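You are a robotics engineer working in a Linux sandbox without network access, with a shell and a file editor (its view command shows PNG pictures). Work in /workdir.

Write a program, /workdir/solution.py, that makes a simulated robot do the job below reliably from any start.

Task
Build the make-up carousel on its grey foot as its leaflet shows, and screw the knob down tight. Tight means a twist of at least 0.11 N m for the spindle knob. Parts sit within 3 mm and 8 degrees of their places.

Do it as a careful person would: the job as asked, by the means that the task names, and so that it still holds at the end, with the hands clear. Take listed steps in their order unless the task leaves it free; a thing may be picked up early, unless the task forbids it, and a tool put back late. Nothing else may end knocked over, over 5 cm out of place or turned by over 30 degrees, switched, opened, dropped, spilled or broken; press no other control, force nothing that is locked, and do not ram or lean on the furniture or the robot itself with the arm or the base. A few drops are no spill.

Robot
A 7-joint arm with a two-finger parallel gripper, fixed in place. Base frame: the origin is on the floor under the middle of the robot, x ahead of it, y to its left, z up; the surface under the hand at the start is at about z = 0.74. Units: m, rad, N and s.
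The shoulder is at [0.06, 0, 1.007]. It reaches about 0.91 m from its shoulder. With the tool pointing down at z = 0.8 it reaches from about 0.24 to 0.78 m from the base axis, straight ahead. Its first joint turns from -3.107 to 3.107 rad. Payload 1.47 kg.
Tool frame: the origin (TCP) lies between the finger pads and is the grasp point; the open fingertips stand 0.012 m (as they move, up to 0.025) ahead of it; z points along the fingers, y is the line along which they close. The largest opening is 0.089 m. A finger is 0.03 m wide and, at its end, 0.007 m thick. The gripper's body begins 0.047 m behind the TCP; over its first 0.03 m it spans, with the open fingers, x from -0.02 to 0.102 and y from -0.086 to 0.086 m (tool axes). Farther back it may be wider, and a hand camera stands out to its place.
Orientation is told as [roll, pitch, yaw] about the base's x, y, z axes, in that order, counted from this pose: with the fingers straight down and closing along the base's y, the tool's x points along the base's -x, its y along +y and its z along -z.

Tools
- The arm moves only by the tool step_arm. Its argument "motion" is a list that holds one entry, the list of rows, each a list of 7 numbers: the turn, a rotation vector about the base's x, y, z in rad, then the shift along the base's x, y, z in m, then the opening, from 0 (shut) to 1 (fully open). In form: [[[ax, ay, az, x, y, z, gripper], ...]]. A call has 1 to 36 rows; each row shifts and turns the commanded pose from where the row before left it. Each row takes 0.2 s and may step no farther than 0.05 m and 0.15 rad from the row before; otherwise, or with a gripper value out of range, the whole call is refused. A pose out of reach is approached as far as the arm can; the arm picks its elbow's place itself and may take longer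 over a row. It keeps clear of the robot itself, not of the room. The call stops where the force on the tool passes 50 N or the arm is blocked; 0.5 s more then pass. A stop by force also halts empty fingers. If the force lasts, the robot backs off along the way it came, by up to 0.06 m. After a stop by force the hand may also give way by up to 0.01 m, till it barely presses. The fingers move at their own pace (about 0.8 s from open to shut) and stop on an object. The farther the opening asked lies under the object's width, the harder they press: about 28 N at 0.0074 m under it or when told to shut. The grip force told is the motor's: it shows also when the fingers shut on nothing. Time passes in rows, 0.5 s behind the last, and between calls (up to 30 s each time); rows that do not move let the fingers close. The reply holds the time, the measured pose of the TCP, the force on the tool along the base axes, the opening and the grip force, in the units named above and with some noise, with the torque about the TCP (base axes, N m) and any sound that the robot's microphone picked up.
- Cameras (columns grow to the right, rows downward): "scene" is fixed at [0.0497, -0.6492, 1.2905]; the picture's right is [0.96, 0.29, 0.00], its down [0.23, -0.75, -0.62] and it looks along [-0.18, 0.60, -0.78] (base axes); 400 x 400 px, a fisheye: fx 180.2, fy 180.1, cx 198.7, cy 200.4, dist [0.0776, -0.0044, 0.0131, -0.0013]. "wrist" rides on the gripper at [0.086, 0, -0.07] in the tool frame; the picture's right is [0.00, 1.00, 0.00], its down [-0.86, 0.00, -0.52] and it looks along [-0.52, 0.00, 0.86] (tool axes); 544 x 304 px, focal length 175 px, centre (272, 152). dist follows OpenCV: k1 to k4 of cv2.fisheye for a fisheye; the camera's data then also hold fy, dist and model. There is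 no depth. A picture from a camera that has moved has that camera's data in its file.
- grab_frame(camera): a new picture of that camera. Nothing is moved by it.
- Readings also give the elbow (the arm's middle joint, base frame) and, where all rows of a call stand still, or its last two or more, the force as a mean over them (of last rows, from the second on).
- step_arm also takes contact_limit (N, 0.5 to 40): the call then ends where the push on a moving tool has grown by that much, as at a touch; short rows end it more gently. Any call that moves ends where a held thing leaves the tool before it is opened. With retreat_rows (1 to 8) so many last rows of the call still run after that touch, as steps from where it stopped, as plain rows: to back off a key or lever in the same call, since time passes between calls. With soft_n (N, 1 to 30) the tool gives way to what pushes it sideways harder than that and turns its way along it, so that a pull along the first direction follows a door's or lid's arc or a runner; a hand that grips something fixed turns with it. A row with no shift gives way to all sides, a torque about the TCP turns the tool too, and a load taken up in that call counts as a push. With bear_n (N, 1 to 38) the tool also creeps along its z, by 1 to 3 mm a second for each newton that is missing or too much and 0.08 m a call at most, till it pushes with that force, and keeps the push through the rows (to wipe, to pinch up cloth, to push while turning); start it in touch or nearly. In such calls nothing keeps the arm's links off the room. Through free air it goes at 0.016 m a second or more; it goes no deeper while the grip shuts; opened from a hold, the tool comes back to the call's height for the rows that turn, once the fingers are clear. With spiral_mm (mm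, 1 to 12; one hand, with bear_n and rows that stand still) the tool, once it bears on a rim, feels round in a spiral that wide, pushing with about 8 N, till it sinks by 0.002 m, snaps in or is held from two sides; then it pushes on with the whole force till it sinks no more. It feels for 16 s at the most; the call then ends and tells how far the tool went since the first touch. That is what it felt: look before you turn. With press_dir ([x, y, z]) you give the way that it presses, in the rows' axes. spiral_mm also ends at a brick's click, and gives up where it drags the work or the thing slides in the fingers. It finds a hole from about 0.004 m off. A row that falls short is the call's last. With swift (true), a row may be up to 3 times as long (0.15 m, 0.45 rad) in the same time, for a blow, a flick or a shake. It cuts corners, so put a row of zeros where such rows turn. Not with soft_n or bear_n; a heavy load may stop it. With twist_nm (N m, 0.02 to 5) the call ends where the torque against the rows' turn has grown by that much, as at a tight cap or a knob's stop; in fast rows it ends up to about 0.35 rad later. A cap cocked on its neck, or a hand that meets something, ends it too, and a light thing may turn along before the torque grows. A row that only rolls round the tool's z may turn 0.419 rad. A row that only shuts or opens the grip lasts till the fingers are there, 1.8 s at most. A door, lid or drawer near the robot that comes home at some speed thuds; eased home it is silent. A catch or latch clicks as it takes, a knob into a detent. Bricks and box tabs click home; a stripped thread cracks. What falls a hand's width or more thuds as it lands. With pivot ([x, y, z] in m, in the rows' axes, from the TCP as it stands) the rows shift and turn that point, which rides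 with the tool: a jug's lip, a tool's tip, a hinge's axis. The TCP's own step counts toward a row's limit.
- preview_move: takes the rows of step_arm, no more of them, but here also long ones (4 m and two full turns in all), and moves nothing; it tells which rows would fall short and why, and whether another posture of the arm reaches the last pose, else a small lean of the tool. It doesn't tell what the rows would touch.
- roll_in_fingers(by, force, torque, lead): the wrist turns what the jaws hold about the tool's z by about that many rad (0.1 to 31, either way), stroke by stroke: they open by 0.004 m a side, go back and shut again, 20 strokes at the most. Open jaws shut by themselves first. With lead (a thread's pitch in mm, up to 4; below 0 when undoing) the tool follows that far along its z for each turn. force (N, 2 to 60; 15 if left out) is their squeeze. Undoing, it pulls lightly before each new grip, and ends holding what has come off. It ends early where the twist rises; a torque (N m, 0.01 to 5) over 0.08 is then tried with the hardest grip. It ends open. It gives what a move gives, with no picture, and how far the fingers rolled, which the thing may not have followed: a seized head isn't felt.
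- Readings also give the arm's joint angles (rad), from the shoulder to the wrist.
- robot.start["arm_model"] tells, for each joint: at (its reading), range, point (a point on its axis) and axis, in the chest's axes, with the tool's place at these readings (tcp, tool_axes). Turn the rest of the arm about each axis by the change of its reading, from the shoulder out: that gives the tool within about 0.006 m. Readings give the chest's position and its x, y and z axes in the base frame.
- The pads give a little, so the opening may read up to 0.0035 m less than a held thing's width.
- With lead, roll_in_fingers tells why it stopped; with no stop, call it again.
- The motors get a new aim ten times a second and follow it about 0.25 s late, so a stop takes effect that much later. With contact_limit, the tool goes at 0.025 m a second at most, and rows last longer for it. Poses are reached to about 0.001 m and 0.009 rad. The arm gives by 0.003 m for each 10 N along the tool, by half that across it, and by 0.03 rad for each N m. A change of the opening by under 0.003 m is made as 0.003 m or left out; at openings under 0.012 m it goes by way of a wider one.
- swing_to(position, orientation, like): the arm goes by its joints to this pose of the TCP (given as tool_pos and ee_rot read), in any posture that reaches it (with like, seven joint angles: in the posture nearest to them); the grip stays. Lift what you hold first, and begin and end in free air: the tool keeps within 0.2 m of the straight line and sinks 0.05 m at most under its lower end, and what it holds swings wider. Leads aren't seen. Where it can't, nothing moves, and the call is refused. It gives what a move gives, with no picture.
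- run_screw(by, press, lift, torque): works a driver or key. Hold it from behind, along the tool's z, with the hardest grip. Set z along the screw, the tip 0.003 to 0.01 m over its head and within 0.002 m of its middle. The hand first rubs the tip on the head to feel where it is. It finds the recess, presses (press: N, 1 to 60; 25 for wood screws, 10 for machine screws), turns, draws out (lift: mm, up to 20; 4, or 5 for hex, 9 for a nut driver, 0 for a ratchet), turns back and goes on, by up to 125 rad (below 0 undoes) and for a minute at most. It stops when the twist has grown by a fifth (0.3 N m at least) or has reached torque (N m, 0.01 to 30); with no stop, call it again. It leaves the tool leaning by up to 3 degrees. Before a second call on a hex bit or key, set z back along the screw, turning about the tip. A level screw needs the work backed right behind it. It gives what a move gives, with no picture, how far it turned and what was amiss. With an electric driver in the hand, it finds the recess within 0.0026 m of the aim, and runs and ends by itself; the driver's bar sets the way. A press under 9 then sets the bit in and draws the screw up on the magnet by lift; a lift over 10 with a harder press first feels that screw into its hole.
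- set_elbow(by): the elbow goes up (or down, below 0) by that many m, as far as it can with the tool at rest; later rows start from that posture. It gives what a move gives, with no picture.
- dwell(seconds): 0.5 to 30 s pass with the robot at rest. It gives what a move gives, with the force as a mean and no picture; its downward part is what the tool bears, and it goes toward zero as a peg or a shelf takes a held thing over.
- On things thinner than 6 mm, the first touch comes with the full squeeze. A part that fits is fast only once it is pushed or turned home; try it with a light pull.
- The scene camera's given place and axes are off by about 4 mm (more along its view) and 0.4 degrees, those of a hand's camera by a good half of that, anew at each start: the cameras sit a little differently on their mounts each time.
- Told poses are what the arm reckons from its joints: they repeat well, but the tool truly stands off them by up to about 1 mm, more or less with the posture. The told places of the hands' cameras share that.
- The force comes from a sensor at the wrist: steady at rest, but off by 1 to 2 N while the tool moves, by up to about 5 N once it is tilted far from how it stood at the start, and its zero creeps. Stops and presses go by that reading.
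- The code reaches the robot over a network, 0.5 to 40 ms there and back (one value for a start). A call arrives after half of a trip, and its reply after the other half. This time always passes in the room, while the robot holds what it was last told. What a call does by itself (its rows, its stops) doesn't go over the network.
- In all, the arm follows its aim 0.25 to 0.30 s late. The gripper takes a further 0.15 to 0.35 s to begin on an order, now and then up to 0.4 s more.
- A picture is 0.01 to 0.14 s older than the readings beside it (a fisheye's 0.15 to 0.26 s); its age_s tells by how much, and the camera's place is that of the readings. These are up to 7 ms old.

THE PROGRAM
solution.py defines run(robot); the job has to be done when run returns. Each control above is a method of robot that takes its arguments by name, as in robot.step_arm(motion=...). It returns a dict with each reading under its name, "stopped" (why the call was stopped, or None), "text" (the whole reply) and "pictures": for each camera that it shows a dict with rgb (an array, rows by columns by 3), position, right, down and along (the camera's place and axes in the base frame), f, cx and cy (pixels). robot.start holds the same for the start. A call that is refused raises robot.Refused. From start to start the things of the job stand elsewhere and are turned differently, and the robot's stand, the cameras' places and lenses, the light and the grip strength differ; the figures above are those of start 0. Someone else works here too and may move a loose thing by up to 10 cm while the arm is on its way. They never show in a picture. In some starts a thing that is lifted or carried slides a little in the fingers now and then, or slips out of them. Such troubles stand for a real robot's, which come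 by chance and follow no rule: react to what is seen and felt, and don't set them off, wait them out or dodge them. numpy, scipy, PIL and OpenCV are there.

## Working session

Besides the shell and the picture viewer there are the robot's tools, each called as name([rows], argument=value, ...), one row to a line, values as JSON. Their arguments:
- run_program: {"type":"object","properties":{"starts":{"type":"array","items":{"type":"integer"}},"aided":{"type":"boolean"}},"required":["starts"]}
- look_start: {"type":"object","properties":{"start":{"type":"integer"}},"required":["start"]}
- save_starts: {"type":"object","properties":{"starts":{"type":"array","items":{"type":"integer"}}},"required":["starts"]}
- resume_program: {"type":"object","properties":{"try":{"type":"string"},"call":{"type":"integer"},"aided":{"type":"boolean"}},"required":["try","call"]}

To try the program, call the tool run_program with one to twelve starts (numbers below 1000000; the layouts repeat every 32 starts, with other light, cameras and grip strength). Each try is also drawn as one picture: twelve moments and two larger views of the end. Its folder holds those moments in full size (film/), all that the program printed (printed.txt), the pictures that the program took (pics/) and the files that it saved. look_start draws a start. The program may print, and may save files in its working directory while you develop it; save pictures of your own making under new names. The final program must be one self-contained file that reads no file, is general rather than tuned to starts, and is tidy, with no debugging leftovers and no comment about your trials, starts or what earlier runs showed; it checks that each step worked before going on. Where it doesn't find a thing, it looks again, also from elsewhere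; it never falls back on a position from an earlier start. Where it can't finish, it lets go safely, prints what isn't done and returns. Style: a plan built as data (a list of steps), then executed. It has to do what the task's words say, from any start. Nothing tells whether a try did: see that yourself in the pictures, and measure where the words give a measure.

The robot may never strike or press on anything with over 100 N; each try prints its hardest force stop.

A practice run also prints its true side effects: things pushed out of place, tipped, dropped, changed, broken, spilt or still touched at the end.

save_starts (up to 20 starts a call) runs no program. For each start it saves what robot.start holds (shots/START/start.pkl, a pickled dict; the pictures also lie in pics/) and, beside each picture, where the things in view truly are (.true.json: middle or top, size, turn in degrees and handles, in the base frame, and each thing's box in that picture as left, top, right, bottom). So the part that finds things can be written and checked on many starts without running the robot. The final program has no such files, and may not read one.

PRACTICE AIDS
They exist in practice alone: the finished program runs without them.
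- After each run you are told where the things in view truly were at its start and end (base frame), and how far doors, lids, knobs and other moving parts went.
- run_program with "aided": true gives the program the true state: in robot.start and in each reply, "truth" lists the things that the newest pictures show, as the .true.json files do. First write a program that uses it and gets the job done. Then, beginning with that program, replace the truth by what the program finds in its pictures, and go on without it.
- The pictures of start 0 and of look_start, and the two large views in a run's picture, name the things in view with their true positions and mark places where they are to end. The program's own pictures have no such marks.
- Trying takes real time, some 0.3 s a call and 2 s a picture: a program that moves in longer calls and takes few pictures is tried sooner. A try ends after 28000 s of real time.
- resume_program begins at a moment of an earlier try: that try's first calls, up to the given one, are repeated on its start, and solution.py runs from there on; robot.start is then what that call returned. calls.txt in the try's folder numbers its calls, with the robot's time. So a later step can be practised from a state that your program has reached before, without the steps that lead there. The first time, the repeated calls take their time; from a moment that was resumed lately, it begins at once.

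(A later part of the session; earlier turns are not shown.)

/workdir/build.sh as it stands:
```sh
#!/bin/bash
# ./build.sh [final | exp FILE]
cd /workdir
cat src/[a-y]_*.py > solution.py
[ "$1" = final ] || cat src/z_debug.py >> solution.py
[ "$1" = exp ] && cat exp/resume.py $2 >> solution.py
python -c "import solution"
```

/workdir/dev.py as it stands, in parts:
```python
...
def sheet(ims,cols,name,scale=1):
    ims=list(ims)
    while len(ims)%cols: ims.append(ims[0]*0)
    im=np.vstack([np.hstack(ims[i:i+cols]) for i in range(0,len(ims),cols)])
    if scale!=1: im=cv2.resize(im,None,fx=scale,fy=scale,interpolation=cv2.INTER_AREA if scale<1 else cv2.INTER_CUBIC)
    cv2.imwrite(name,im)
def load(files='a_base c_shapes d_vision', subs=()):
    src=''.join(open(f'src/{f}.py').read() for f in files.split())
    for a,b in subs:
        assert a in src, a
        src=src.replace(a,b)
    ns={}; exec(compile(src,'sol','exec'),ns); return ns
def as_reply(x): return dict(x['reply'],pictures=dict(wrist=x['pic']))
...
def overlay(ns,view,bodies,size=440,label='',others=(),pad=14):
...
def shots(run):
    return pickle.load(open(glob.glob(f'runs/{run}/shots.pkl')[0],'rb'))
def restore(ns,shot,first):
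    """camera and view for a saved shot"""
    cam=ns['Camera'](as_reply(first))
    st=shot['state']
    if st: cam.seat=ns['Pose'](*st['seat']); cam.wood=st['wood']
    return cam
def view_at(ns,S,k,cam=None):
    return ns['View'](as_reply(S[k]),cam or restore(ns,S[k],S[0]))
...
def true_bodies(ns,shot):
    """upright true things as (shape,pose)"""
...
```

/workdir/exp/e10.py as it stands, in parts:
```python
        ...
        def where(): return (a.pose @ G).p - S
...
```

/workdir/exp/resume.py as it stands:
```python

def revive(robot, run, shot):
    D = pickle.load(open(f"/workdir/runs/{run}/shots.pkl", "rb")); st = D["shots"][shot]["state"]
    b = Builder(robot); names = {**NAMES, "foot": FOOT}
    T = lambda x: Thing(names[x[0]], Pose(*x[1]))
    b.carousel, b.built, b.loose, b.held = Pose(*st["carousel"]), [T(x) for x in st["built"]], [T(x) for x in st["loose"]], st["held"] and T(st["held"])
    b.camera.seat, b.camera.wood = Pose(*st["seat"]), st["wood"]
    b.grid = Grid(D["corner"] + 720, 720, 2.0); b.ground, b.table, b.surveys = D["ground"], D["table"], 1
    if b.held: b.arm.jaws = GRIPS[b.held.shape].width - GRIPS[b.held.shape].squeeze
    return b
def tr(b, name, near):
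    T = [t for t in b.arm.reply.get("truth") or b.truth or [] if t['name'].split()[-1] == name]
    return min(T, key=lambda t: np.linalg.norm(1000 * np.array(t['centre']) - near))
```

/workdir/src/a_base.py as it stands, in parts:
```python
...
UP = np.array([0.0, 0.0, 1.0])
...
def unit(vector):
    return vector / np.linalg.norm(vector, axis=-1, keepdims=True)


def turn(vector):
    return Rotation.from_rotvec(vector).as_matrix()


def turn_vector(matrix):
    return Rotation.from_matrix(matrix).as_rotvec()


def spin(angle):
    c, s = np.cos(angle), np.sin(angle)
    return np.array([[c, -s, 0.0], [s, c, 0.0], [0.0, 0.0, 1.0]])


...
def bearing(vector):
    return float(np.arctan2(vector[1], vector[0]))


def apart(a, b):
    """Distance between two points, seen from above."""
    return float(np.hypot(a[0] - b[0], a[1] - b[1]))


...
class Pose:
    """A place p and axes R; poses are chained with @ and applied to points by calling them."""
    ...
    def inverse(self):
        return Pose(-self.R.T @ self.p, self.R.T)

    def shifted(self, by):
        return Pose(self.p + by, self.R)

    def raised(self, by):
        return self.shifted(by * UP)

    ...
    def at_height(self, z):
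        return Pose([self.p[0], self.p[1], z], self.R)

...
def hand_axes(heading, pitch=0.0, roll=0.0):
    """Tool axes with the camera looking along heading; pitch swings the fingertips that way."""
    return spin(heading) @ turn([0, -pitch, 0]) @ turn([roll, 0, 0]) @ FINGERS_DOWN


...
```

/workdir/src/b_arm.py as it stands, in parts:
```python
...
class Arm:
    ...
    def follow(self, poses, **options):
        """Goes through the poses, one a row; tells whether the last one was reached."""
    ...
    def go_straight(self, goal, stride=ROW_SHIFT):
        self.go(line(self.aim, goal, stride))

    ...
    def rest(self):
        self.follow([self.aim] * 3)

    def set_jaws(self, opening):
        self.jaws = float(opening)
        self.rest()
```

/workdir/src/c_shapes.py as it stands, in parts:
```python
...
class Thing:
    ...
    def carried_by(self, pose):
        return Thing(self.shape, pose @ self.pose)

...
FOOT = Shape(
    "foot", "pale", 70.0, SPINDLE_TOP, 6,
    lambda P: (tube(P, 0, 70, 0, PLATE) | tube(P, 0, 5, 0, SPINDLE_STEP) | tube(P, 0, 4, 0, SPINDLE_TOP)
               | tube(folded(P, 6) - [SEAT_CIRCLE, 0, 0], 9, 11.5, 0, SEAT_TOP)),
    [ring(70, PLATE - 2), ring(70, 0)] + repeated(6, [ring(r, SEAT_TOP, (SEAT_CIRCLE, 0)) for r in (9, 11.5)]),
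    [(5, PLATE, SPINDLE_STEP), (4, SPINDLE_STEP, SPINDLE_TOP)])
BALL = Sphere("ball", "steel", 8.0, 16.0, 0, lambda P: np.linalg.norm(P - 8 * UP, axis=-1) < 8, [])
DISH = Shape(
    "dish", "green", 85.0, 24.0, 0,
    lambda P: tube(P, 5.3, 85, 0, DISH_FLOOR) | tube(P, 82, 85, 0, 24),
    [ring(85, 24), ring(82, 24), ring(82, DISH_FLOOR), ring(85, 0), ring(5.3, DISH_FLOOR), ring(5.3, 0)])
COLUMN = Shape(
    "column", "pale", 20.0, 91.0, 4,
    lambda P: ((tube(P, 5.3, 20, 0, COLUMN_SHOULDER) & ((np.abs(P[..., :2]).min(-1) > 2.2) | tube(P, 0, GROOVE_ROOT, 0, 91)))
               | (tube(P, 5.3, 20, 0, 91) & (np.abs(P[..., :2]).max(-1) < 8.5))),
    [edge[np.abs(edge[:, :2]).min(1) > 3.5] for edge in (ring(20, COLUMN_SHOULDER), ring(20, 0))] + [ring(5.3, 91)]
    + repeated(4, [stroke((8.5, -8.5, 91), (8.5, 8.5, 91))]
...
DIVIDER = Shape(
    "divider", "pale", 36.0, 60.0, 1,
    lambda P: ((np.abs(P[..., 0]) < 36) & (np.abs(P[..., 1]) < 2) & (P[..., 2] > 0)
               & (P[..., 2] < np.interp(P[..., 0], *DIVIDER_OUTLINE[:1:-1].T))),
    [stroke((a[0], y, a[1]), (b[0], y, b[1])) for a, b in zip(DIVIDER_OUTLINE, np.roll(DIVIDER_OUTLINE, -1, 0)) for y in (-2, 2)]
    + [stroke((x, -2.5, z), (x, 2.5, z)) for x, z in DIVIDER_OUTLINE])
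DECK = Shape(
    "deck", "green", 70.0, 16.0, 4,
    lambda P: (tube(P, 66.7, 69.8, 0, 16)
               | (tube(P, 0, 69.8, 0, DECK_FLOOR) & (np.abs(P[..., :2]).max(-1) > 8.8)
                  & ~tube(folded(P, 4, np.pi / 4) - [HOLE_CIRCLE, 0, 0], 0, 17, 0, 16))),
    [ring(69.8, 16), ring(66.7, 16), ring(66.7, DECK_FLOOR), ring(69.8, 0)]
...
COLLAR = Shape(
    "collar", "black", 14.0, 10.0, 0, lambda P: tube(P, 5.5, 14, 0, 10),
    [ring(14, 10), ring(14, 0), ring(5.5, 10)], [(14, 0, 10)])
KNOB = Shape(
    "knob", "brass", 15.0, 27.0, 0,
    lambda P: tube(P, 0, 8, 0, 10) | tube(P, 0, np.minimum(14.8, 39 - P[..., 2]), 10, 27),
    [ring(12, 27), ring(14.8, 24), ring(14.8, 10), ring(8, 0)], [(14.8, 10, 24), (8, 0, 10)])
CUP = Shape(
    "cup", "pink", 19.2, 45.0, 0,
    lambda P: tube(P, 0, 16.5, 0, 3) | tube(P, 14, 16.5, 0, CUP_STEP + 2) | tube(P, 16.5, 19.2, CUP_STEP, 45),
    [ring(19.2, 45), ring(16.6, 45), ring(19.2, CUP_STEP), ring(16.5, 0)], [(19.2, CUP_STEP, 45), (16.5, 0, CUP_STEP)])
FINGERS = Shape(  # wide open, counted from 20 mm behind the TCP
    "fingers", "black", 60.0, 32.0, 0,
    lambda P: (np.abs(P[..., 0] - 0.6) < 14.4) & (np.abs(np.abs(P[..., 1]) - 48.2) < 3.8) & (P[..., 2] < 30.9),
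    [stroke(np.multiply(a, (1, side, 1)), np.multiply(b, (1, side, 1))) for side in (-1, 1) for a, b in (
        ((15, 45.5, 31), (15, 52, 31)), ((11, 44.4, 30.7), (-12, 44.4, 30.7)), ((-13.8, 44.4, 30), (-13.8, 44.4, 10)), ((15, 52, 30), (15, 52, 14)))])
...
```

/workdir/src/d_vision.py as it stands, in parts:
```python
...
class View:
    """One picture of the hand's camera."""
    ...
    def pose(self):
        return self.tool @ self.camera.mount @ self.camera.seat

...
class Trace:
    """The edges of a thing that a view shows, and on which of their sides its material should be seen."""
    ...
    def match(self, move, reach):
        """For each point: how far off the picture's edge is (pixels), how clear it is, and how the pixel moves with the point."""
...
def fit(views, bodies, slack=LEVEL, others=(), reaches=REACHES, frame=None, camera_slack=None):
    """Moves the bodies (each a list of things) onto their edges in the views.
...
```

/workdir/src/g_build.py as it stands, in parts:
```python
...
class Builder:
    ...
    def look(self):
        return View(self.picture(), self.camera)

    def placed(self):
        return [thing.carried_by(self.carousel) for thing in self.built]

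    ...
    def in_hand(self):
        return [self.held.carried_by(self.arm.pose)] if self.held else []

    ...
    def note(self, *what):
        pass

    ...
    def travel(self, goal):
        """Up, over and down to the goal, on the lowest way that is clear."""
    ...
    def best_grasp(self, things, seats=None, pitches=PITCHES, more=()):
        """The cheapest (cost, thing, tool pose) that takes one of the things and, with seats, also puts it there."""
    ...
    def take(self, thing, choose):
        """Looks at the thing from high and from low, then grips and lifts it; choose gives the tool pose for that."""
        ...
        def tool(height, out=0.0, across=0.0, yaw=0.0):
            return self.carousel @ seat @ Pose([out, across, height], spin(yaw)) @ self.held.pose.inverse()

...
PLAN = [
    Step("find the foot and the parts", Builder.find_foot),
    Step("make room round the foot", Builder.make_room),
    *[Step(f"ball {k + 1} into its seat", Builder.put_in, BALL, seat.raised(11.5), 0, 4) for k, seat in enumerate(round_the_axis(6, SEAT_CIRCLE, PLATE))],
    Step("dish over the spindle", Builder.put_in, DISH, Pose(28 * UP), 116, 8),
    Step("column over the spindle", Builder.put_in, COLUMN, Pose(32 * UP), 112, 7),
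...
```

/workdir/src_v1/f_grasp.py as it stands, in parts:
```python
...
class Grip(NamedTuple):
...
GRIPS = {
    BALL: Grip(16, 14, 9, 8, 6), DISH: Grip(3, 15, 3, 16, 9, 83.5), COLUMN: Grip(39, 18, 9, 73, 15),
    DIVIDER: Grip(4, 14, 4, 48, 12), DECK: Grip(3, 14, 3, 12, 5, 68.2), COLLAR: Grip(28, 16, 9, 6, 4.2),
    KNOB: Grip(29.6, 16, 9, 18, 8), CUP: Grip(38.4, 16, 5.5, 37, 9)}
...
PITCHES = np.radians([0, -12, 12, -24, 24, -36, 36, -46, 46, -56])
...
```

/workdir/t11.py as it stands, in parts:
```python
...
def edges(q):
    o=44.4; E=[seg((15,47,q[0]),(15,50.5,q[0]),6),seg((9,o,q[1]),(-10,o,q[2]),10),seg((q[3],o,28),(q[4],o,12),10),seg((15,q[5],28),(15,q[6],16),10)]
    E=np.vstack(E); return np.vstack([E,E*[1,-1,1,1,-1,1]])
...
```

resume_program(try="024_start1", call=575, aided=true)

```text
start 1: the program ran to its end; ended at 1239 s after 199 calls; force stops 0; side effects: cs cup2 is still touched; cs knob is still touched; picture: runs/025_start1/film.png
truly, at the start (base frame, m): carousel foot middle [0.476, -0.125, 0.812], turned 177.0 degrees; turntable dish middle [0.329, 0.084, 0.752], turned -96.0 degrees; grooved column middle [0.332, -0.39, 0.785], turned 163.0 degrees; dish divider middle [0.515, -0.285, 0.775], turned -180.0 degrees; dish divider middle [0.515, -0.325, 0.775], turned -180.0 degrees; dish divider middle [0.515, -0.365, 0.775], turned -180.0 degrees; dish divider middle [0.515, -0.405, 0.775], turned -180.0 degrees; cup deck middle [0.538, 0.072, 0.748], turned -89.0 degrees; brush cup middle [0.325, -0.071, 0.762], turned 3.0 degrees; brush cup middle [0.342, -0.301, 0.762], turned -125.0 degrees; brush cup middle [0.42, -0.324, 0.762], turned 84.0 degrees; brush cup middle [0.285, -0.575, 0.762], turned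 122.0 degrees; bearing ball middle [0.212, -0.342, 0.748], turned -31.0 degrees; bearing ball middle [0.313, -0.117, 0.748], turned 133.0 degrees; bearing ball middle [0.362, -0.134, 0.748], turned -63.0 degrees; bearing ball middle [0.423, -0.227, 0.748], turned -90.0 degrees
truly, at the end (base frame, m): carousel foot middle [0.477, -0.125, 0.812], turned 177.0 degrees; turntable dish middle [0.477, -0.126, 0.78], turned -132.0 degrees; grooved column middle [0.476, -0.126, 0.817], turned -119.0 degrees; dish divider middle [0.5, -0.087, 0.802], turned 58.0 degrees; dish divider middle [0.515, -0.325, 0.775], turned -180.0 degrees; dish divider middle [0.515, -0.365, 0.775], turned -180.0 degrees; dish divider middle [0.515, -0.405, 0.775], turned -180.0 degrees; cup deck middle [0.476, -0.126, 0.865], turned -118.0 degrees; brush cup middle [0.325, -0.071, 0.762], turned 3.0 degrees; brush cup middle [0.342, -0.301, 0.762], turned -125.0 degrees; brush cup middle [0.463, -0.084, 0.888], turned -173.0 degrees; brush cup middle [0.285, -0.575, 0.762], turned 122.0 degrees; spindle collar middle [0.476, -0.126, 0.868], turned -172.0 degrees; spindle knob middle [0.477, -0.125, 0.888], turned -22.0 degrees; carousel leaflet middle [0.744, -0.122, 0.873], turned -96.0 degrees; divider block middle [0.515, -0.345, 0.748], turned -90.0 degrees
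```

```bash
cd /workdir && grep -v elbow runs/025_start1/log.txt | sed 's/^\[[^]]*\]//' | cut -c1-130
```

```text
 deck [ 477.38 -125.92  857.  ] r[0.0, 0.0, -2.116] 0.46
 deck [ 476.38 -125.74  857.  ] r[0.0, 0.0, -2.122] 0.38
 deck [ 476.09 -126.2   857.  ] r[0.0, 0.0, -2.128] 0.47
 deck [ 476.85 -125.91  856.75] r[0.0, 0.0, -2.124] 0.38
 sight cup [ 419.36 -324.22  740.  ] r[-0.0, 0.0, -0.0] 0.66 | err [-0.6 -0.2  0.5] yaw 0 tilt 0
 sight cup [ 419.64 -324.63  740.  ] r[0.0, 0.0, 0.012] 0.54 | err [-0.4 -0.6  0.5] yaw 0 tilt 0
 gripped cup [ 1.48  0.83 48.  ] r[2.903, -1.193, 0.003] 0.29 | err [ 0.3 -2.2 -0.5] yaw 0 tilt 0
 TRY 0 0 heading -3.92
     21 [  0.02  -0.15 -21.15] [-0.15  0.12 -0.14]
     20 [  0.23   0.19 -20.05] [-0.13  0.09 -0.01]
     19 [  0.16  -0.11 -19.05] [-0.07 -0.05  0.  ]
     18 [  0.17   0.12 -17.95] [-0.   -0.02  0.02]
     17 [  0.26   0.07 -17.05] [-0.09  0.05  0.07]
     15 [  0.22   0.21 -15.15] [-0.    0.05 -0.61]
     12 [  0.1   -0.17 -11.85] [ 0.14 -0.34 -1.84]
     8 [ 0.27  0.32 -7.95] [ 0.03 -0.07 -0.14]
 hold cup [ 1.05  0.33 48.84] r[2.899, -1.191, -0.029] 0.28 | err [ 0.6 -0.7  0.2] yaw 0 tilt 0
 TRY 0 1 heading -3.92
     21 [ -0.78   0.04 -20.86] [ 0.16 -0.13  0.07]
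     20 [ -0.52  -0.11 -19.76] [ 0.01  0.03 -0.07]
     19 [ -0.56   0.03 -18.66] [ 0.03  0.05 -0.03]
     18 [ -0.69  -0.   -17.66] [-0.01  0.06 -0.06]
     17 [ -0.69  -0.   -17.66] [-0.03  0.08 -0.05]
     15 [ -0.39  -0.07 -15.86] [ 0.49 -0.44 -2.07]
     12 [  0.32   0.33 -15.06] [ 0.21 -1.66 -5.89]
 hold cup [ 0.89  0.27 48.89] r[2.899, -1.191, -0.028] 0.32 | err [ 0.4 -0.4  0. ] yaw 0 tilt 0
 TRY 0 -1 heading -3.92
     21 [  0.03  -0.1  -21.55] [ 0.03 -0.07 -0.05]
     20 [ -0.07  -0.26 -20.75] [-0.08 -0.05  0.11]
     19 [ -0.02  -0.17 -19.45] [-0.03 -0.03 -0.05]
     18 [  0.06  -0.22 -18.45] [ 0.02  0.05 -0.07]
     17 [ -0.16  -0.2  -17.25] [-0.07  0.14 -0.14]
     15 [  0.03  -0.08 -15.65] [ 0.1   0.05 -0.48]
     12 [  0.21   0.05 -12.75] [-0.05 -0.01 -0.88]
     8 [  0.58   0.65 -11.65] [ 0.12 -0.73 -5.7 ]
 hold cup [ 0.9  0.3 49. ] r[2.9, -1.192, -0.029] 0.30 | err [ 0.9 -0.6 -0. ] yaw 0 tilt 0
 TRY 0 2 heading -3.92
     21 [ -0.07   0.01 -21.56] [-0.13  0.16 -0.08]
     20 [  0.07   0.05 -20.56] [-0.03  0.08 -0.61]
     19 [  0.12   0.13 -19.46] [-0.04  0.13  0.04]
     18 [  0.1   -0.09 -18.56] [0.09 0.24 0.01]
     17 [  0.07   0.06 -17.56] [0.04 0.19 0.18]
     15 [  0.15   0.01 -15.76] [ 0.65 -0.14 -1.61]
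     12 [  0.53   0.25 -14.96] [ 0.49 -1.71 -5.41]
 hold cup [ 1.07  0.46 48.83] r[2.897, -1.19, -0.029] 0.30 | err [ 0.6 -0.5 -0.7] yaw 0 tilt 0
 TRY 0 -2 heading -3.92
     21 [  0.36  -0.47 -21.44] [ 0.02 -0.06 -0.12]
     20 [  0.23  -0.5  -20.34] [ 0.08 -0.02 -0.6 ]
     19 [  0.43  -0.16 -19.75] [ 0.29  0.13 -0.65]
     18 [  0.33  -0.32 -18.35] [ 0.03  0.43 -0.18]
     17 [  0.3   -0.18 -17.65] [-0.01  0.43 -0.15]
     15 [  0.31   0.05 -15.65] [-0.27  0.88 -0.42]
     12 [  0.36   0.14 -12.75] [ 0.12  0.29 -1.09]
     8 [  0.78   0.83 -11.35] [ 0.32 -0.33 -5.72]
 hold cup [ 1.4   0.45 48.63] r[2.896, -1.19, -0.033] 0.31 | err [ 0.7 -0.8 -0.4] yaw 0 tilt 0
 TRY 1 0 heading -3.92
     21 [  0.05  -0.19 -21.15] [-0.02 -0.01 -0.06]
     20 [  0.05  -0.19 -19.95] [-0.01 -0.04 -0.03]
     19 [  0.15  -0.01 -18.95] [ 0.08 -0.11  0.06]
     18 [  0.37  -0.03 -18.05] [ 0.13  0.04 -0.14]
     17 [  0.1   -0.09 -16.85] [ 0.09  0.07 -0.14]
     15 [ -0.02   0.1  -15.05] [ 0.16  0.07 -0.61]
     12 [  0.42   0.07 -12.95] [ 0.07  0.01 -2.77]
     8 [  0.49   0.38 -12.05] [-0.45 -0.87 -7.39]
 hold cup [ 0.93  0.49 48.75] r[2.896, -1.19, -0.023] 0.33 | err [ 0.7 -0.4 -0.2] yaw 0 tilt 0
 TRY -1 0 heading -3.92
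     21 [ -0.06  -0.19 -20.75] [-1.11 -0.18  0.19]
     20 [ -0.11  -0.28 -19.65] [-1.15 -0.23  0.34]
     19 [  0.    -0.46 -18.55] [-1.04 -0.34  0.37]
     18 [ -0.17  -0.35 -17.75] [-1.03 -0.27  0.22]
     17 [ -0.03  -0.32 -16.65] [-1.01 -0.19  0.27]
     15 [  0.11  -0.28 -15.35] [-0.49 -0.35 -1.95]
     12 [  0.4    0.01 -15.05] [-0.8  -1.28 -5.42]
 hold cup [ 0.87  0.42 49.01] r[2.897, -1.19, -0.028] 0.27 | err [ 1.  -1.3 -0.7] yaw 0 tilt 0
 TRY 2 0 heading -3.92
     21 [ -0.66  -0.49 -20.75] [-0.07  0.02 -0.06]
     20 [ -0.61  -0.4  -19.85] [-0.05 -0.06 -0.01]
     19 [ -0.66  -0.48 -18.85] [-0.03 -0.05 -0.02]
     18 [ -0.53  -0.44 -17.85] [-0.09  0.07 -0.05]
     17 [ -0.47  -0.35 -16.85] [-0.04  0.07  0.03]
     15 [ -0.48  -0.35 -14.85] [ 0.04  0.08 -0.48]
     12 [ -0.2   -0.27 -12.95] [-0.13 -0.01 -2.64]
     8 [  0.18   0.55 -11.95] [-0.71 -1.84 -7.73]
 hold cup [ 1.42  0.41 48.42] r[2.904, -1.193, -0.026] 0.24 | err [ 0.9 -0.7  0.3] yaw 0 tilt 0
 TRY -2 0 heading -3.92
     21 [ -0.06  -0.88 -21.55] [-0.28 -0.15  0.03]
     20 [ -0.09  -0.73 -20.35] [ 0.37 -0.17 -0.33]
     19 [ -0.18  -0.68 -18.85] [0.15 0.86 1.4 ]
     18 [ -0.18  -0.68 -18.65] [ 0.21 -0.08 -0.28]
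     17 [  0.16  -0.88 -16.45] [-2.04  0.39  2.11]
     15 [  0.04  -0.69 -15.95] [-0.62 -0.34 -1.09]
     12 [  0.25  -0.34 -15.35] [-0.64 -1.53 -4.17]
 hold cup [ 0.09  0.06 48.7 ] r[-2.889, 1.186, -0.023] 0.24 | err [ 0.5 -1.3 -0.8] yaw 0 tilt 1
```

```bash
cd /workdir && python3 - <<'E'
import dev,numpy as np,cv2
ns=dev.load(); D=dev.shots('024_start1'); S=D['shots']
ims=[]
def crop(v,c,h=45,k=5):
    return cv2.resize(v.rgb[int(c[1]-h):int(c[1]+h),int(c[0]-h):int(c[0]+h),::-1],None,fx=k,fy=k,interpolation=cv2.INTER_CUBIC)
v=dev.view_at(ns,S,124); ims.append(crop(v,(272,180)))
st=S[124]['state']; ims.append(dev.overlay(ns,v,[(ns['CUP'],v.tool@ns['Pose'](*st['held'][1]))],450))
D=dev.shots('025_start1'); S2=D['shots']
for k in (7,8):
    v=dev.view_at(ns,S2,k); ims.append(crop(v,(272,170),75,3))
v=dev.view_at(ns,S,122); ims.append(crop(v,(272,150)))
v=dev.view_at(ns,S,123); ims.append(crop(v,(170,90),75,3))
dev.sheet(ims,3,'v/a.png')
E
```

```text
(no output)
```

View /workdir/v/a.png

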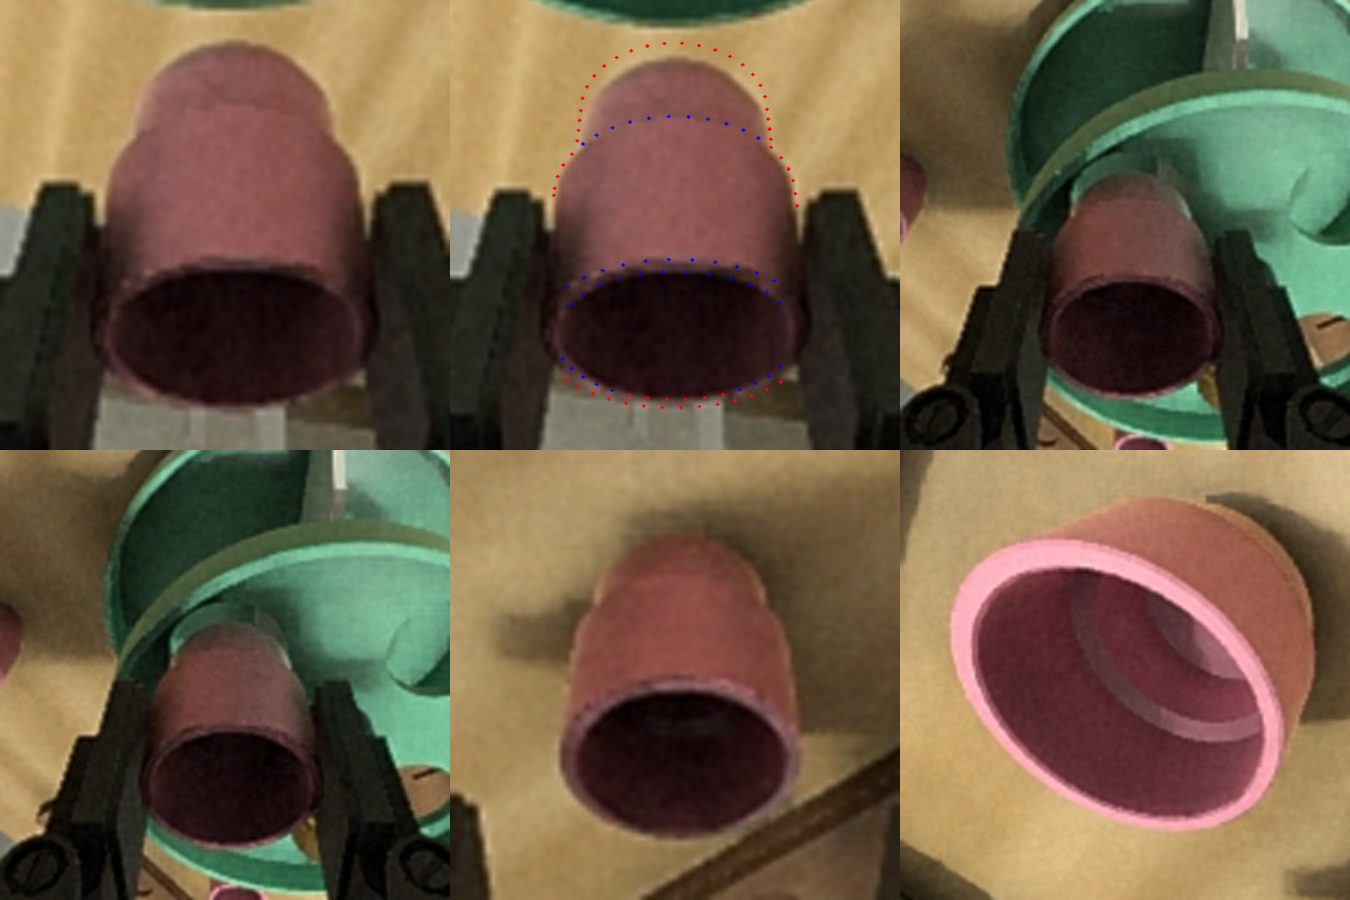

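```bash
cd /workdir && cat > exp/cup1.py <<'E'
GRIPS[CUP] = Grip(38.4, 16, 9, 37, 10)
def _run(robot):
    b = revive(robot, "024_start1", 120); arm = b.arm
    b.carousel = b.carousel.at_height(740.0)
    step = PLAN[-4]
    deck = [t for t in b.built if t.shape is DECK][0]
    seat0 = b.carousel @ step.seat
    cup = min([t for t in b.loose if t.shape is CUP], key=lambda t: apart(t.pose.p, (420, -324)))
    b.take(cup, lambda: b.best_grasp([cup], None, PITCHES[:1])[2])
    H = bearing(seat0.p - b.carousel.p) + np.pi
    b.travel(Pose(seat0.p + 90 * UP, hand_axes(H)))
    held = b.held
    for dx, dy, lv in ((0, 0, 17), (0, 1.5, 17), (0, -1.5, 17), (1.5, 0, 17), (-1.5, 0, 17), (0, 3, 21), (3, 0, 21), (-3, 0, 21), (0, 0, 0), (1, 0, 0), (-1, 0, 0), (0, 1, 0), (0, -1, 0)):
        v = b.look()
        (m,), (s,) = fit([v], [[deck.carried_by(b.carousel)]], (2, 2, 1e-3, 1e-5, 1e-5, 0.05), b.placed() + b.in_hand())
        b.carousel = m @ b.carousel
        hole = b.carousel @ step.seat
        tool = Pose(hole.p + 51 * UP, hand_axes(H)); t0 = tool; tool = tool.shifted(dx * tool.R[:, 0] + dy * tool.R[:, 1])
        arm.go_straight(tool.raised(26)); arm.go_straight(tool.raised(23)); rest = arm.force
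        b.note("TRY", dx, dy, lv, b.carousel, s)
        for h in (21, 19, 17, 15, 13, 11, 9, 7, 5, 3):
            if h < lv: break
            arm.follow([tool.raised(h)] * 4); arm.rest()
            b.note("   ", h, tool.R.T @ (arm.pose.p - t0.p), tool.R.T @ (arm.force - rest))
            if (arm.force - rest)[2] > 4: break
        arm.set_jaws(46); arm.rest(); b.look()
        t = tr(b, "cup", hole.p); b.note("dropped", t["centre"], t["tilt"])
        c = 1000 * np.array(t["centre"])
        arm.go_straight(t0.raised(c[2] - 864), 3); arm.set_jaws(29); arm.go_straight(t0.raised(40), 4)
E
./build.sh exp exp/cup1.py
```

```text
(no output)
```

resume_program(try="024_start1", call=575, aided=true)

```text
start 1: the program ran to its end; ended at 1307 s after 249 calls; force stops 0; side effects: cs cup2 is still touched; picture: runs/026_start1/film.png
truly, at the start (base frame, m): carousel foot middle [0.476, -0.125, 0.812], turned 177.0 degrees; turntable dish middle [0.329, 0.084, 0.752], turned -96.0 degrees; grooved column middle [0.332, -0.39, 0.785], turned 163.0 degrees; dish divider middle [0.515, -0.285, 0.775], turned -180.0 degrees; dish divider middle [0.515, -0.325, 0.775], turned -180.0 degrees; dish divider middle [0.515, -0.365, 0.775], turned -180.0 degrees; dish divider middle [0.515, -0.405, 0.775], turned -180.0 degrees; cup deck middle [0.538, 0.072, 0.748], turned -89.0 degrees; brush cup middle [0.325, -0.071, 0.762], turned 3.0 degrees; brush cup middle [0.342, -0.301, 0.762], turned -125.0 degrees; brush cup middle [0.42, -0.324, 0.762], turned 84.0 degrees; brush cup middle [0.285, -0.575, 0.762], turned 122.0 degrees; bearing ball middle [0.212, -0.342, 0.748], turned -31.0 degrees; bearing ball middle [0.313, -0.117, 0.748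], turned 133.0 degrees; bearing ball middle [0.362, -0.134, 0.748], turned -63.0 degrees; bearing ball middle [0.423, -0.227, 0.748], turned -90.0 degrees
truly, at the end (base frame, m): carousel foot middle [0.477, -0.125, 0.812], turned 177.0 degrees; turntable dish middle [0.477, -0.126, 0.78], turned -133.0 degrees; grooved column middle [0.476, -0.125, 0.817], turned -127.0 degrees; dish divider middle [0.503, -0.089, 0.802], turned 55.0 degrees; dish divider middle [0.515, -0.325, 0.775], turned -180.0 degrees; dish divider middle [0.515, -0.365, 0.775], turned -180.0 degrees; dish divider middle [0.515, -0.405, 0.775], turned -180.0 degrees; cup deck middle [0.477, -0.125, 0.865], turned -127.0 degrees; brush cup middle [0.325, -0.071, 0.762], turned 3.0 degrees; brush cup middle [0.342, -0.301, 0.762], turned -125.0 degrees; brush cup middle [0.471, -0.086, 0.905], turned -115.0 degrees; brush cup middle [0.285, -0.575, 0.762], turned 122.0 degrees; carousel leaflet middle [0.744, -0.122, 0.873], turned -96.0 degrees; divider block middle [0.515, -0.345, 0.748], turned -90.0 degrees; ball block middle [0.26, -0.32, 0.746], turned -90.0 degrees
```

```bash
cd /workdir && grep -v elbow runs/026_start1/log.txt | sed 's/^\[[^]]*\]//' | cut -c1-130
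```

```text
 sight cup [ 419.95 -324.53  740.  ] r[0.0, 0.0, -0.007] 0.71 | err [-0.  -0.5  0.5] yaw 0 tilt 0
 sight cup [ 420.39 -324.8   740.  ] r[0.0, 0.0, -0.024] 0.55 | err [ 0.4 -0.8  0.5] yaw 0 tilt 0
 gripped cup [ 1.06  0.34 51.2 ] r[2.904, -1.196, 0.003] 0.26 | err [ 0.2 -2.2 -0.5] yaw 0 tilt 0
 TRY 0 0 17 [ 477.1  -126.97  740.  ] r[0.0, -0.0, 1.018] 0.46
     21 [  0.02   0.14 -21.2 ] [-0.19  0.01  0.02]
     19 [ -0.1    0.22 -19.1 ] [-0.07  0.06 -0.1 ]
     17 [ -0.15  -0.   -17.  ] [-0.12  0.   -0.1 ]
 dropped [0.467, -0.082, 0.864] 0
 TRY 0 1.50 17 [ 477.01 -127.09  740.  ] r[0.0, -0.0, 1.021] 0.47
     21 [  0.06   1.4  -21.1 ] [ 0.01  0.03 -0.13]
     19 [  0.21   1.65 -19.  ] [ 0.09 -0.1   0.  ]
     17 [  0.16   1.43 -16.9 ] [ 0.09 -0.1  -0.04]
 dropped [0.467, -0.082, 0.864] 0
 TRY 0 -1.50 17 [ 476.85 -127.1   740.  ] r[0.0, -0.0, 1.019] 0.49
     21 [ -0.94  -1.64 -21.  ] [-0.01 -0.07 -0.21]
     19 [ -0.96  -1.13 -19.  ] [-0.04 -0.12 -0.1 ]
     17 [ -1.13  -1.28 -16.8 ] [-0.02  0.   -0.19]
 dropped [0.466, -0.083, 0.864] 0
 TRY 1.50 0 17 [ 476.82 -127.28  740.  ] r[0.0, -0.0, 1.022] 0.49
     21 [  1.92   0.16 -20.7 ] [ 0.15 -0.01 -0.01]
     19 [  1.58   0.28 -18.8 ] [ 0.01  0.02 -0.05]
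     17 [  1.56   0.37 -16.8 ] [-0.06 -0.26 -0.05]
 dropped [0.466, -0.082, 0.864] 0
 TRY -1.50 0 17 [ 477.02 -127.12  740.  ] r[0.0, -0.0, 1.026] 0.48
     21 [ -1.36   0.45 -21.2 ] [-0.04 -0.03 -0.08]
     19 [ -1.67   0.48 -19.1 ] [-0.02 -0.11 -0.09]
     17 [ -1.38   0.14 -17.1 ] [-0.08  0.04  0.02]
 dropped [0.466, -0.082, 0.864] 0
 TRY 0 3 21 [ 476.81 -127.22  740.  ] r[0.0, -0.0, 1.026] 0.53
     21 [  0.44   2.78 -21.5 ] [-0.07 -0.08 -0.15]
 dropped [0.467, -0.083, 0.883] 7
 TRY 3 0 21 [ 476.86 -126.74  740.  ] r[0.0, -0.0, 0.986] 0.58
     21 [  3.1    0.47 -21.1 ] [ 0.09 -0.02 -0.46]
 dropped [0.468, -0.085, 0.879] 25
 TRY -3 0 21 [ 476.71 -126.07  740.  ] r[0.0, -0.0, 0.974] 0.51
     21 [ -1.47   0.28 -22.2 ] [ 2.07  0.7  -1.91]
 dropped [0.47, -0.086, 0.875] 16
 TRY 0 0 0 [ 477.02 -127.74  740.  ] r[0.0, -0.0, 0.979] 0.57
     21 [ -0.17   0.09 -21.  ] [0.15 0.11 0.12]
     19 [  0.02   0.14 -19.1 ] [ 0.07  0.11 -0.02]
     17 [  0.02   0.14 -16.7 ] [0.06 0.08 0.01]
     15 [  0.1    0.26 -14.9 ] [0.08 0.14 0.03]
     13 [  0.29   0.31 -12.7 ] [ 0.64 -0.02 -0.06]
     11 [  0.56   0.07 -11.2 ] [ 1.64  0.49 -1.49]
     9 [  0.58  -0.03 -10.9 ] [ 3.05  0.23 -3.85]
     7 [  0.87   0.87 -10.5 ] [ 4.11 -1.19 -7.76]
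 dropped [0.47, -0.086, 0.875] 15
 TRY 1 0 0 [ 477.27 -127.96  740.  ] r[0.0, -0.0, 0.964] 0.49
     21 [  1.09   0.03 -21.  ] [0.06 0.   0.05]
     19 [  1.12  -0.06 -18.8 ] [-0.01  0.12  0.2 ]
     17 [  0.8    0.37 -16.9 ] [-0.23  0.02  0.23]
     15 [  1.     0.42 -15.6 ] [-0.15 -0.06  0.21]
     13 [  0.9   0.4 -13.5] [-0.02  0.06  0.21]
     11 [  0.78   0.47 -11.3 ] [-0.15 -0.07  0.1 ]
     9 [  0.97   0.52 -10.1 ] [-0.01  0.25 -2.21]
     7 [ 1.07  0.95 -8.8 ] [ 0.68 -0.2  -4.2 ]
 dropped [0.47, -0.086, 0.875] 17
 TRY -1 0 0 [ 477.25 -127.3   740.  ] r[0.0, -0.0, 0.955] 0.49
     21 [ -0.64  -0.19 -20.8 ] [ 0.66 -0.06  0.08]
     19 [ -0.3   0.1 -18.9] [2.46 0.23 0.25]
     17 [ -0.57  -0.07 -17.6 ] [ 2.93 -0.23 -1.09]
     15 [ -0.45   0.27 -15.3 ] [ 3.09 -0.11 -0.97]
     13 [ -0.62   0.13 -13.8 ] [ 3.06 -0.28 -1.07]
     11 [ -0.91  -0.36 -11.1 ] [ 2.31  0.64 -0.83]
     9 [ -0.49   0.05 -10.6 ] [ 1.59 -0.23 -3.04]
     7 [-0.52  0.56 -9.7 ] [ 3.36 -0.75 -5.52]
 dropped [0.47, -0.086, 0.875] 17
 TRY 0 1 0 [ 476.97 -127.11  740.  ] r[0.0, -0.0, 0.941] 0.52
     21 [  0.25   0.83 -21.3 ] [-0.04  0.05 -0.04]
     19 [  0.22   0.93 -19.3 ] [ 0.15  0.01 -0.09]
     17 [  0.05   1.19 -17.4 ] [-0.01  0.04 -0.22]
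     15 [  0.32   1.36 -15.3 ] [-0.06 -0.18 -0.14]
     13 [  0.37   1.17 -13.2 ] [-0.21 -0.29 -0.1 ]
     11 [  0.1   1.  -11.2] [-0.43 -0.32 -0.13]
     9 [ -0.43   1.9  -10.5 ] [ 0.88 -0.2  -2.89]
     7 [-0.19  1.75 -9.5 ] [ 0.71  0.03 -4.25]
 dropped [0.472, -0.085, 0.875] 17
 TRY 0 -1 0 [ 476.6  -127.17  740.  ] r[0.0, -0.0, 0.917] 0.52
     21 [ -0.11  -0.97 -21.1 ] [ 0.08 -0.   -0.06]
     19 [ -0.16  -0.78 -18.8 ] [ 0.02  0.11 -0.22]
     17 [ -0.19  -0.68 -16.9 ] [-0.02  0.08 -0.15]
     15 [ -0.19  -0.68 -14.7 ] [-0.07  0.06 -0.2 ]
     13 [ -0.04  -0.85 -12.8 ] [-0.04  0.17 -0.28]
     11 [ -0.19  -0.68 -11.2 ] [ 0.21  0.12 -1.26]
     9 [  0.13  -0.3  -10.3 ] [ 0.53  0.21 -2.89]
     7 [ 0.54 -0.71 -9.1 ] [ 1.38  0.26 -4.26]
 dropped [0.471, -0.086, 0.874] 17
```

```bash
cd /workdir
python3 - <<'E'
import json,glob,collections
c=collections.Counter()
for f in glob.glob('shots/*/pics/000_*.true.json'):
    for t in json.load(open(f))['things']:
        if t['name']=='carousel foot': c[tuple(t['foot_top_z'])]+=1
print(c)
E
cat > t12.py <<'E'
"""bundle-adjust edge groups of the shapes"""
import dev,numpy as np,sys,pickle,glob
from scipy.spatial import cKDTree
np.set_printoptions(suppress=True,precision=2,linewidth=200)
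ns=dev.load(subs=[("        self.edges = np.vstack(edges)","        self.edge_list = edges\n        self.edges = np.vstack(edges)")])
globals().update({k:v for k,v in ns.items() if not k.startswith('__')})
keys={}; look={}
def gid(k): return keys.setdefault(k,len(keys))
for s in (FOOT,DISH,COLUMN,DIVIDER,DECK,COLLAR,KNOB,CUP):
    ids=[]
    for e in s.edge_list:
        c=e[:,:3].mean(0); r=np.linalg.norm(e[:,:3]-c,axis=1).max()
        k=(s.name,'r%.1f'%r,'z%.1f'%c[2],'c%.0f'%np.hypot(*c[:2])) if s is not DIVIDER else (s.name,'%.0f,%.0f'%(c[0],c[2]),'%.0f'%r)
        ids+=[gid(k)]*len(e)
    look[s]=(cKDTree(s.edges[:,:3]),np.array(ids))
    for w in s.walls: gid((s.name,'wall',w))
G=len(keys); off=np.zeros((G,2))
runs=[]
for run in sys.argv[1:]:
    S=dev.shots(run)['shots']; cam=dev.restore(ns,S[-1],S[0]); cam.seat=Pose(); items=[]; bodies={}
    for k,x in enumerate(S):
        if not x['truth'] or x['state'] is None: continue
        v=View(dev.as_reply(x),cam); B=dev.true_bodies(ns,x); things=[Thing(s,p) for s,p in B]
        for t in things:
            if t.shape is BALL or np.linalg.norm(t.middle-v.pose.p)>(420 if t.shape.radius>50 else 260) or np.linalg.norm(t.middle-v.tool.p)<45+t.shape.radius*(x['state']['held'] is not None): continue
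            items.append((v,t,[o for o in things if apart(o.pose.p,t.pose.p)<130],(t.shape.name,*np.round(t.pose.p).astype(int),round(t.pose.yaw,2))))
    wide=[View(dev.as_reply(x),cam) for x in S[1:8]]
    fit(wide,[],reaches=(7,6,5,4,3,2,1.5),camera_slack=(3,3,3,1e-6,1e-6,1e-6))
    runs.append(dict(cam=cam,items=items,moves={},wide=wide,moved=np.zeros(6)))
    print(run,len(items),cam.seat.p)
def basis(t,pts,tans):
    loc=t.pose.inverse()(pts); tl=tans@t.pose.R
    tree,ids=look[t.shape]; d,i=tree.query(loc); g=ids[i]
    for j in np.flatnonzero(d>0.05):
        w=min(t.shape.walls,key=lambda w:abs(w[0]-np.hypot(*loc[j,:2]))+100*(not w[1]<=loc[j,2]<=w[2])); g[j]=keys[(t.shape.name,'wall',w)]
    if t.shape is DIVIDER:
        n1=np.cross(tl,[0,1,0]); n2=np.sign(loc[:,1:2])*[0,1,0]*(np.abs(tl[:,1:2])<.5)
    else:
        vert=np.abs(tl[:,2:])>.9
        n1=np.where(vert,unit(loc*[1,1,0]+1e-9),np.cross(tl,UP)); n2=np.where(vert,0,UP)
    return g,n1@t.pose.R.T,n2@t.pose.R.T
for it,reach in enumerate((3,2.5,2,1.5,1.5,1.5)):
    H=np.eye(2*G)/1.5**2; b=-off.ravel()/1.5**2; back=[]; cnt=np.zeros((G,2))
    for R in runs:
        if it==0:
            R['tr']=[]
            for v,t,o,key in R['items']:
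                tr=Trace(v,t,o,250)
                if len(tr): R['tr'].append((tr,t,key,tr.points.copy(),*basis(t,tr.points,tr.tangents))); R['moves'][key]=np.zeros(4)
            R['fing']=[Trace(v,Thing(FINGERS,v.tool@Pose(-20*UP)),()) for v in R['wide']]
        K={k:i for i,k in enumerate(R['moves'])}; n=6+4*len(K); N=n+2*G
        pr=np.r_[1/np.array([2.5]*3+[.005]*3)**2,np.tile(1/np.array([.7,.7,.15,.02])**2,len(K))]
        A=np.zeros((N,N)); A[:n,:n]=np.diag(pr); c=np.zeros(N); c[:n]=-pr*np.r_[R['moved'],np.concatenate(list(R['moves'].values()))]
        for tr,t,key,p0,g,n1,n2 in R['tr']:
            m=R['moves'][key]; tr.points=p0+n1*off[g,:1]+n2*off[g,1:]
            move=Pose(t.pose.p+m[:3],spin(m[3]))@Pose(-t.pose.p)
            P,e,w,sl=tr.match(move,reach); eye=tr.view.pose
            w=w/(1+(3*e/reach)**2)**2/0.8**2
            ug,gi=np.unique(g,return_inverse=True); J=np.zeros((len(e),10+2*len(ug)))
            J[:,:6]=-np.c_[sl@eye.R,np.cross(P-eye.p,sl)@eye.R]; J[:,6:9]=sl; J[:,9]=np.cross(P-t.pose.p,sl)[:,2]
            J[np.arange(len(e)),10+2*gi]=(sl*n1).sum(1); J[np.arange(len(e)),11+2*gi]=(sl*n2).sum(1)
            ix=np.r_[0:6,6+4*K[key]+np.arange(4),(n+2*ug[:,None]+[0,1]).ravel()]
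            A[np.ix_(ix,ix)]+=J.T@(J*w[:,None]); c[ix]+=J.T@(w*e)
            np.add.at(cnt,(g,0),w*0.64); np.add.at(cnt,(g,1),1)
        for tr in R['fing']:
            P,e,w,sl=tr.match(Pose(),reach); eye=tr.view.pose; w=w/(1+(3*e/reach)**2)**2/0.6**2
            J=-np.c_[sl@eye.R,np.cross(P-eye.p,sl)@eye.R]; A[:6,:6]+=J.T@(J*w[:,None]); c[:6]+=J.T@(w*e)
        X=np.linalg.solve(A[:n,:n],np.c_[A[:n,n:],c[:n]])
        H+=A[n:,n:]-A[n:,:n]@X[:,:-1]; b+=c[n:]-A[n:,:n]@X[:,-1]; back.append((X,K))
    d=np.linalg.solve(H,b)*(it>0); off+=d.reshape(G,2)
    for R,(X,K) in zip(runs,back):
        x=X[:,-1]-X[:,:-1]@d; R['moved']+=x[:6]; R['cam'].seat=R['cam'].seat@Pose(x[:3],turn(x[3:6]))
        for k,i in K.items(): R['moves'][k]+=x[6+4*i:10+4*i]
for k,i in keys.items(): print(k,off[i],'support %.2f n %d'%(cnt[i,0]/max(cnt[i,1],1),cnt[i,1]))
out={}
for run,R in zip(sys.argv[1:],runs):
    print(run,R['cam'].seat.p,1000*turn_vector(R['cam'].seat.R),'mean move',np.mean(list(R['moves'].values()),0), 'stored',dev.shots(run)['shots'][-1]['state']['seat'][0])
    out[run]=(R['cam'].seat.p,R['cam'].seat.R)
pickle.dump(out,open('data/seats2.pkl','wb'))
E
ls -la runs/02[0-4]*/shots.pkl | awk '{print $5,$9}'; time python3 t12.py 024_start1 021_start4
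```

```text
Counter({(0.74, 0.884): 104})
40790115 runs/020_start1/shots.pkl
41805535 runs/020_start2/shots.pkl
1000083 runs/020_start3/shots.pkl
43312720 runs/020_start4/shots.pkl
47332873 runs/020_start5/shots.pkl
57900362 runs/020_start6/shots.pkl
59417643 runs/021_start1/shots.pkl
33253123 runs/021_start2/shots.pkl
34243330 runs/021_start3/shots.pkl
60406210 runs/021_start4/shots.pkl
68972043 runs/024_start1/shots.pkl
024_start1 687 [-1.51 -0.45  0.07]
021_start4 547 [-1.47 -0.54  3.71]
('foot', 'r70.0', 'z10.0', 'c0') [-0.03 -1.57] support 0.29 n 2343
('foot', 'r70.0', 'z0.0', 'c0') [-0.18  1.2 ] support 0.19 n 1312
('foot', 'r9.0', 'z20.0', 'c48') [0.4  0.47] support 0.34 n 3054
('foot', 'r11.5', 'z20.0', 'c48') [-0.07 -0.69] support 0.21 n 3950
('foot', 'wall', (5, 12.0, 134.0)) [-0.09  0.  ] support 0.31 n 2869
('foot', 'wall', (4, 134.0, 144.0)) [-0.04  0.  ] support 0.25 n 318
('dish', 'r85.0', 'z24.0', 'c0') [ 0.06 -1.03] support 0.44 n 5654
('dish', 'r82.0', 'z24.0', 'c0') [-0.04 -0.88] support 0.37 n 5545
('dish', 'r82.0', 'z4.0', 'c0') [ 0.22 -0.81] support 0.31 n 3780
('dish', 'r85.0', 'z0.0', 'c0') [-0.3   1.19] support 0.29 n 1630
('dish', 'r5.3', 'z4.0', 'c0') [-0.4  -0.56] support 0.37 n 229
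('dish', 'r5.3', 'z0.0', 'c0') [ 0.61 -0.04] support 0.23 n 73
('column', 'r20.0', 'z85.4', 'c0') [ 0.17 -0.6 ] support 0.33 n 1752
('column', 'r20.0', 'z0.0', 'c0') [0.16 0.03] support 0.26 n 908
('column', 'r5.3', 'z91.0', 'c0') [-0.   -0.58] support 0.43 n 607
('column', 'r7.0', 'z91.0', 'c8') [ 0.05 -0.6 ] support 0.30 n 1248
('column', 'r4.0', 'z85.4', 'c15') [ 0.06 -0.57] support 0.34 n 1544
('column', 'r41.2', 'z42.7', 'c20') [-0.11  0.  ] support 0.23 n 7003
('column', 'wall', (20, 0, 85.4)) [0.11 0.  ] support 0.27 n 3958
('divider', '-0,0', '34') [-0.21 -0.05] support 0.12 n 5052
('divider', '36,16', '15') [ 0.16 -0.08] support 0.19 n 3349
('divider', '29,43', '11') [0.62 0.02] support 0.33 n 3367
('divider', '13,56', '8') [0.77 0.04] support 0.33 n 2595
('divider', '-16,60', '18') [0.75 0.08] support 0.33 n 4576
('divider', '-36,30', '28') [ 0.31 -0.12] support 0.26 n 2398
('divider', '-36,0', '1') [0. 0.] support 0.01 n 111
('divider', '36,0', '1') [-0.  0.] support 0.03 n 194
('divider', '36,33', '1') [0. 0.] support 0.20 n 551
('divider', '22,52', '1') [0. 0.] support 0.18 n 591
('divider', '4,60', '1') [-0.  0.] support 0.04 n 525
('divider', '-36,60', '1') [-0.  0.] support 0.20 n 192
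('deck', 'r69.8', 'z16.0', 'c0') [-0.22 -1.06] support 0.48 n 3630
('deck', 'r66.7', 'z16.0', 'c0') [-0.43 -0.5 ] support 0.40 n 3617
('deck', 'r66.7', 'z4.5', 'c0') [-0.38  0.19] support 0.47 n 2051
('deck', 'r69.8', 'z0.0', 'c0') [-0.46  0.07] support 0.46 n 1683
('deck', 'r17.0', 'z0.0', 'c44') [-0.22 -0.03] support 0.49 n 2313
('deck', 'r17.0', 'z4.5', 'c44') [-0.26 -0.3 ] support 0.50 n 4451
('deck', 'r7.3', 'z0.0', 'c9') [-0.01 -0.13] support 0.37 n 385
('deck', 'r7.3', 'z4.5', 'c9') [-0.11 -0.2 ] support 0.49 n 795
('collar', 'r14.0', 'z10.0', 'c0') [-0.24 -1.23] support 0.33 n 293
('collar', 'r14.0', 'z0.0', 'c0') [-0.41 -0.26] support 0.28 n 187
('collar', 'r5.5', 'z10.0', 'c0') [0.31 0.48] support 0.14 n 101
('collar', 'wall', (14, 0, 10)) [-0.35  0.  ] support 0.45 n 112
('knob', 'r12.0', 'z27.0', 'c0') [-0.09 -0.77] support 0.30 n 210
('knob', 'r14.8', 'z24.0', 'c0') [-0.13 -1.03] support 0.36 n 244
('knob', 'r14.8', 'z10.0', 'c0') [0.02 0.84] support 0.32 n 155
('knob', 'r8.0', 'z0.0', 'c0') [ 0.89 -0.31] support 0.14 n 37
('knob', 'wall', (14.8, 10, 24)) [0.01 0.  ] support 0.42 n 87
('knob', 'wall', (8, 0, 10)) [0.05 0.  ] support 0.11 n 2
('cup', 'r19.2', 'z45.0', 'c0') [ 0.03 -0.78] support 0.39 n 2738
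('cup', 'r16.6', 'z45.0', 'c0') [-0.03 -0.56] support 0.45 n 2354
('cup', 'r19.2', 'z20.0', 'c0') [-0.19 -0.74] support 0.26 n 1573
('cup', 'r16.5', 'z0.0', 'c0') [-0.7   1.16] support 0.12 n 1405
('cup', 'wall', (19.2, 20.0, 45)) [-0.19  0.  ] support 0.39 n 1406
('cup', 'wall', (16.5, 0, 20.0)) [-0.25  0.  ] support 0.19 n 537
024_start1 [-1.21 -0.16 -0.14] [ 1.43 -1.73  2.08] mean move [ 0.16 -0.62 -0.03 -0.  ] stored [-1.18 -0.36  0.01]
021_start4 [-1.49 -0.82  3.91] [-1.34  0.05  0.43] mean move [-0.   -0.55  0.02 -0.  ] stored [-1.06  0.25  0.35]
real	0m24.232s
user	0m22.629s
sys	0m2.901s
```

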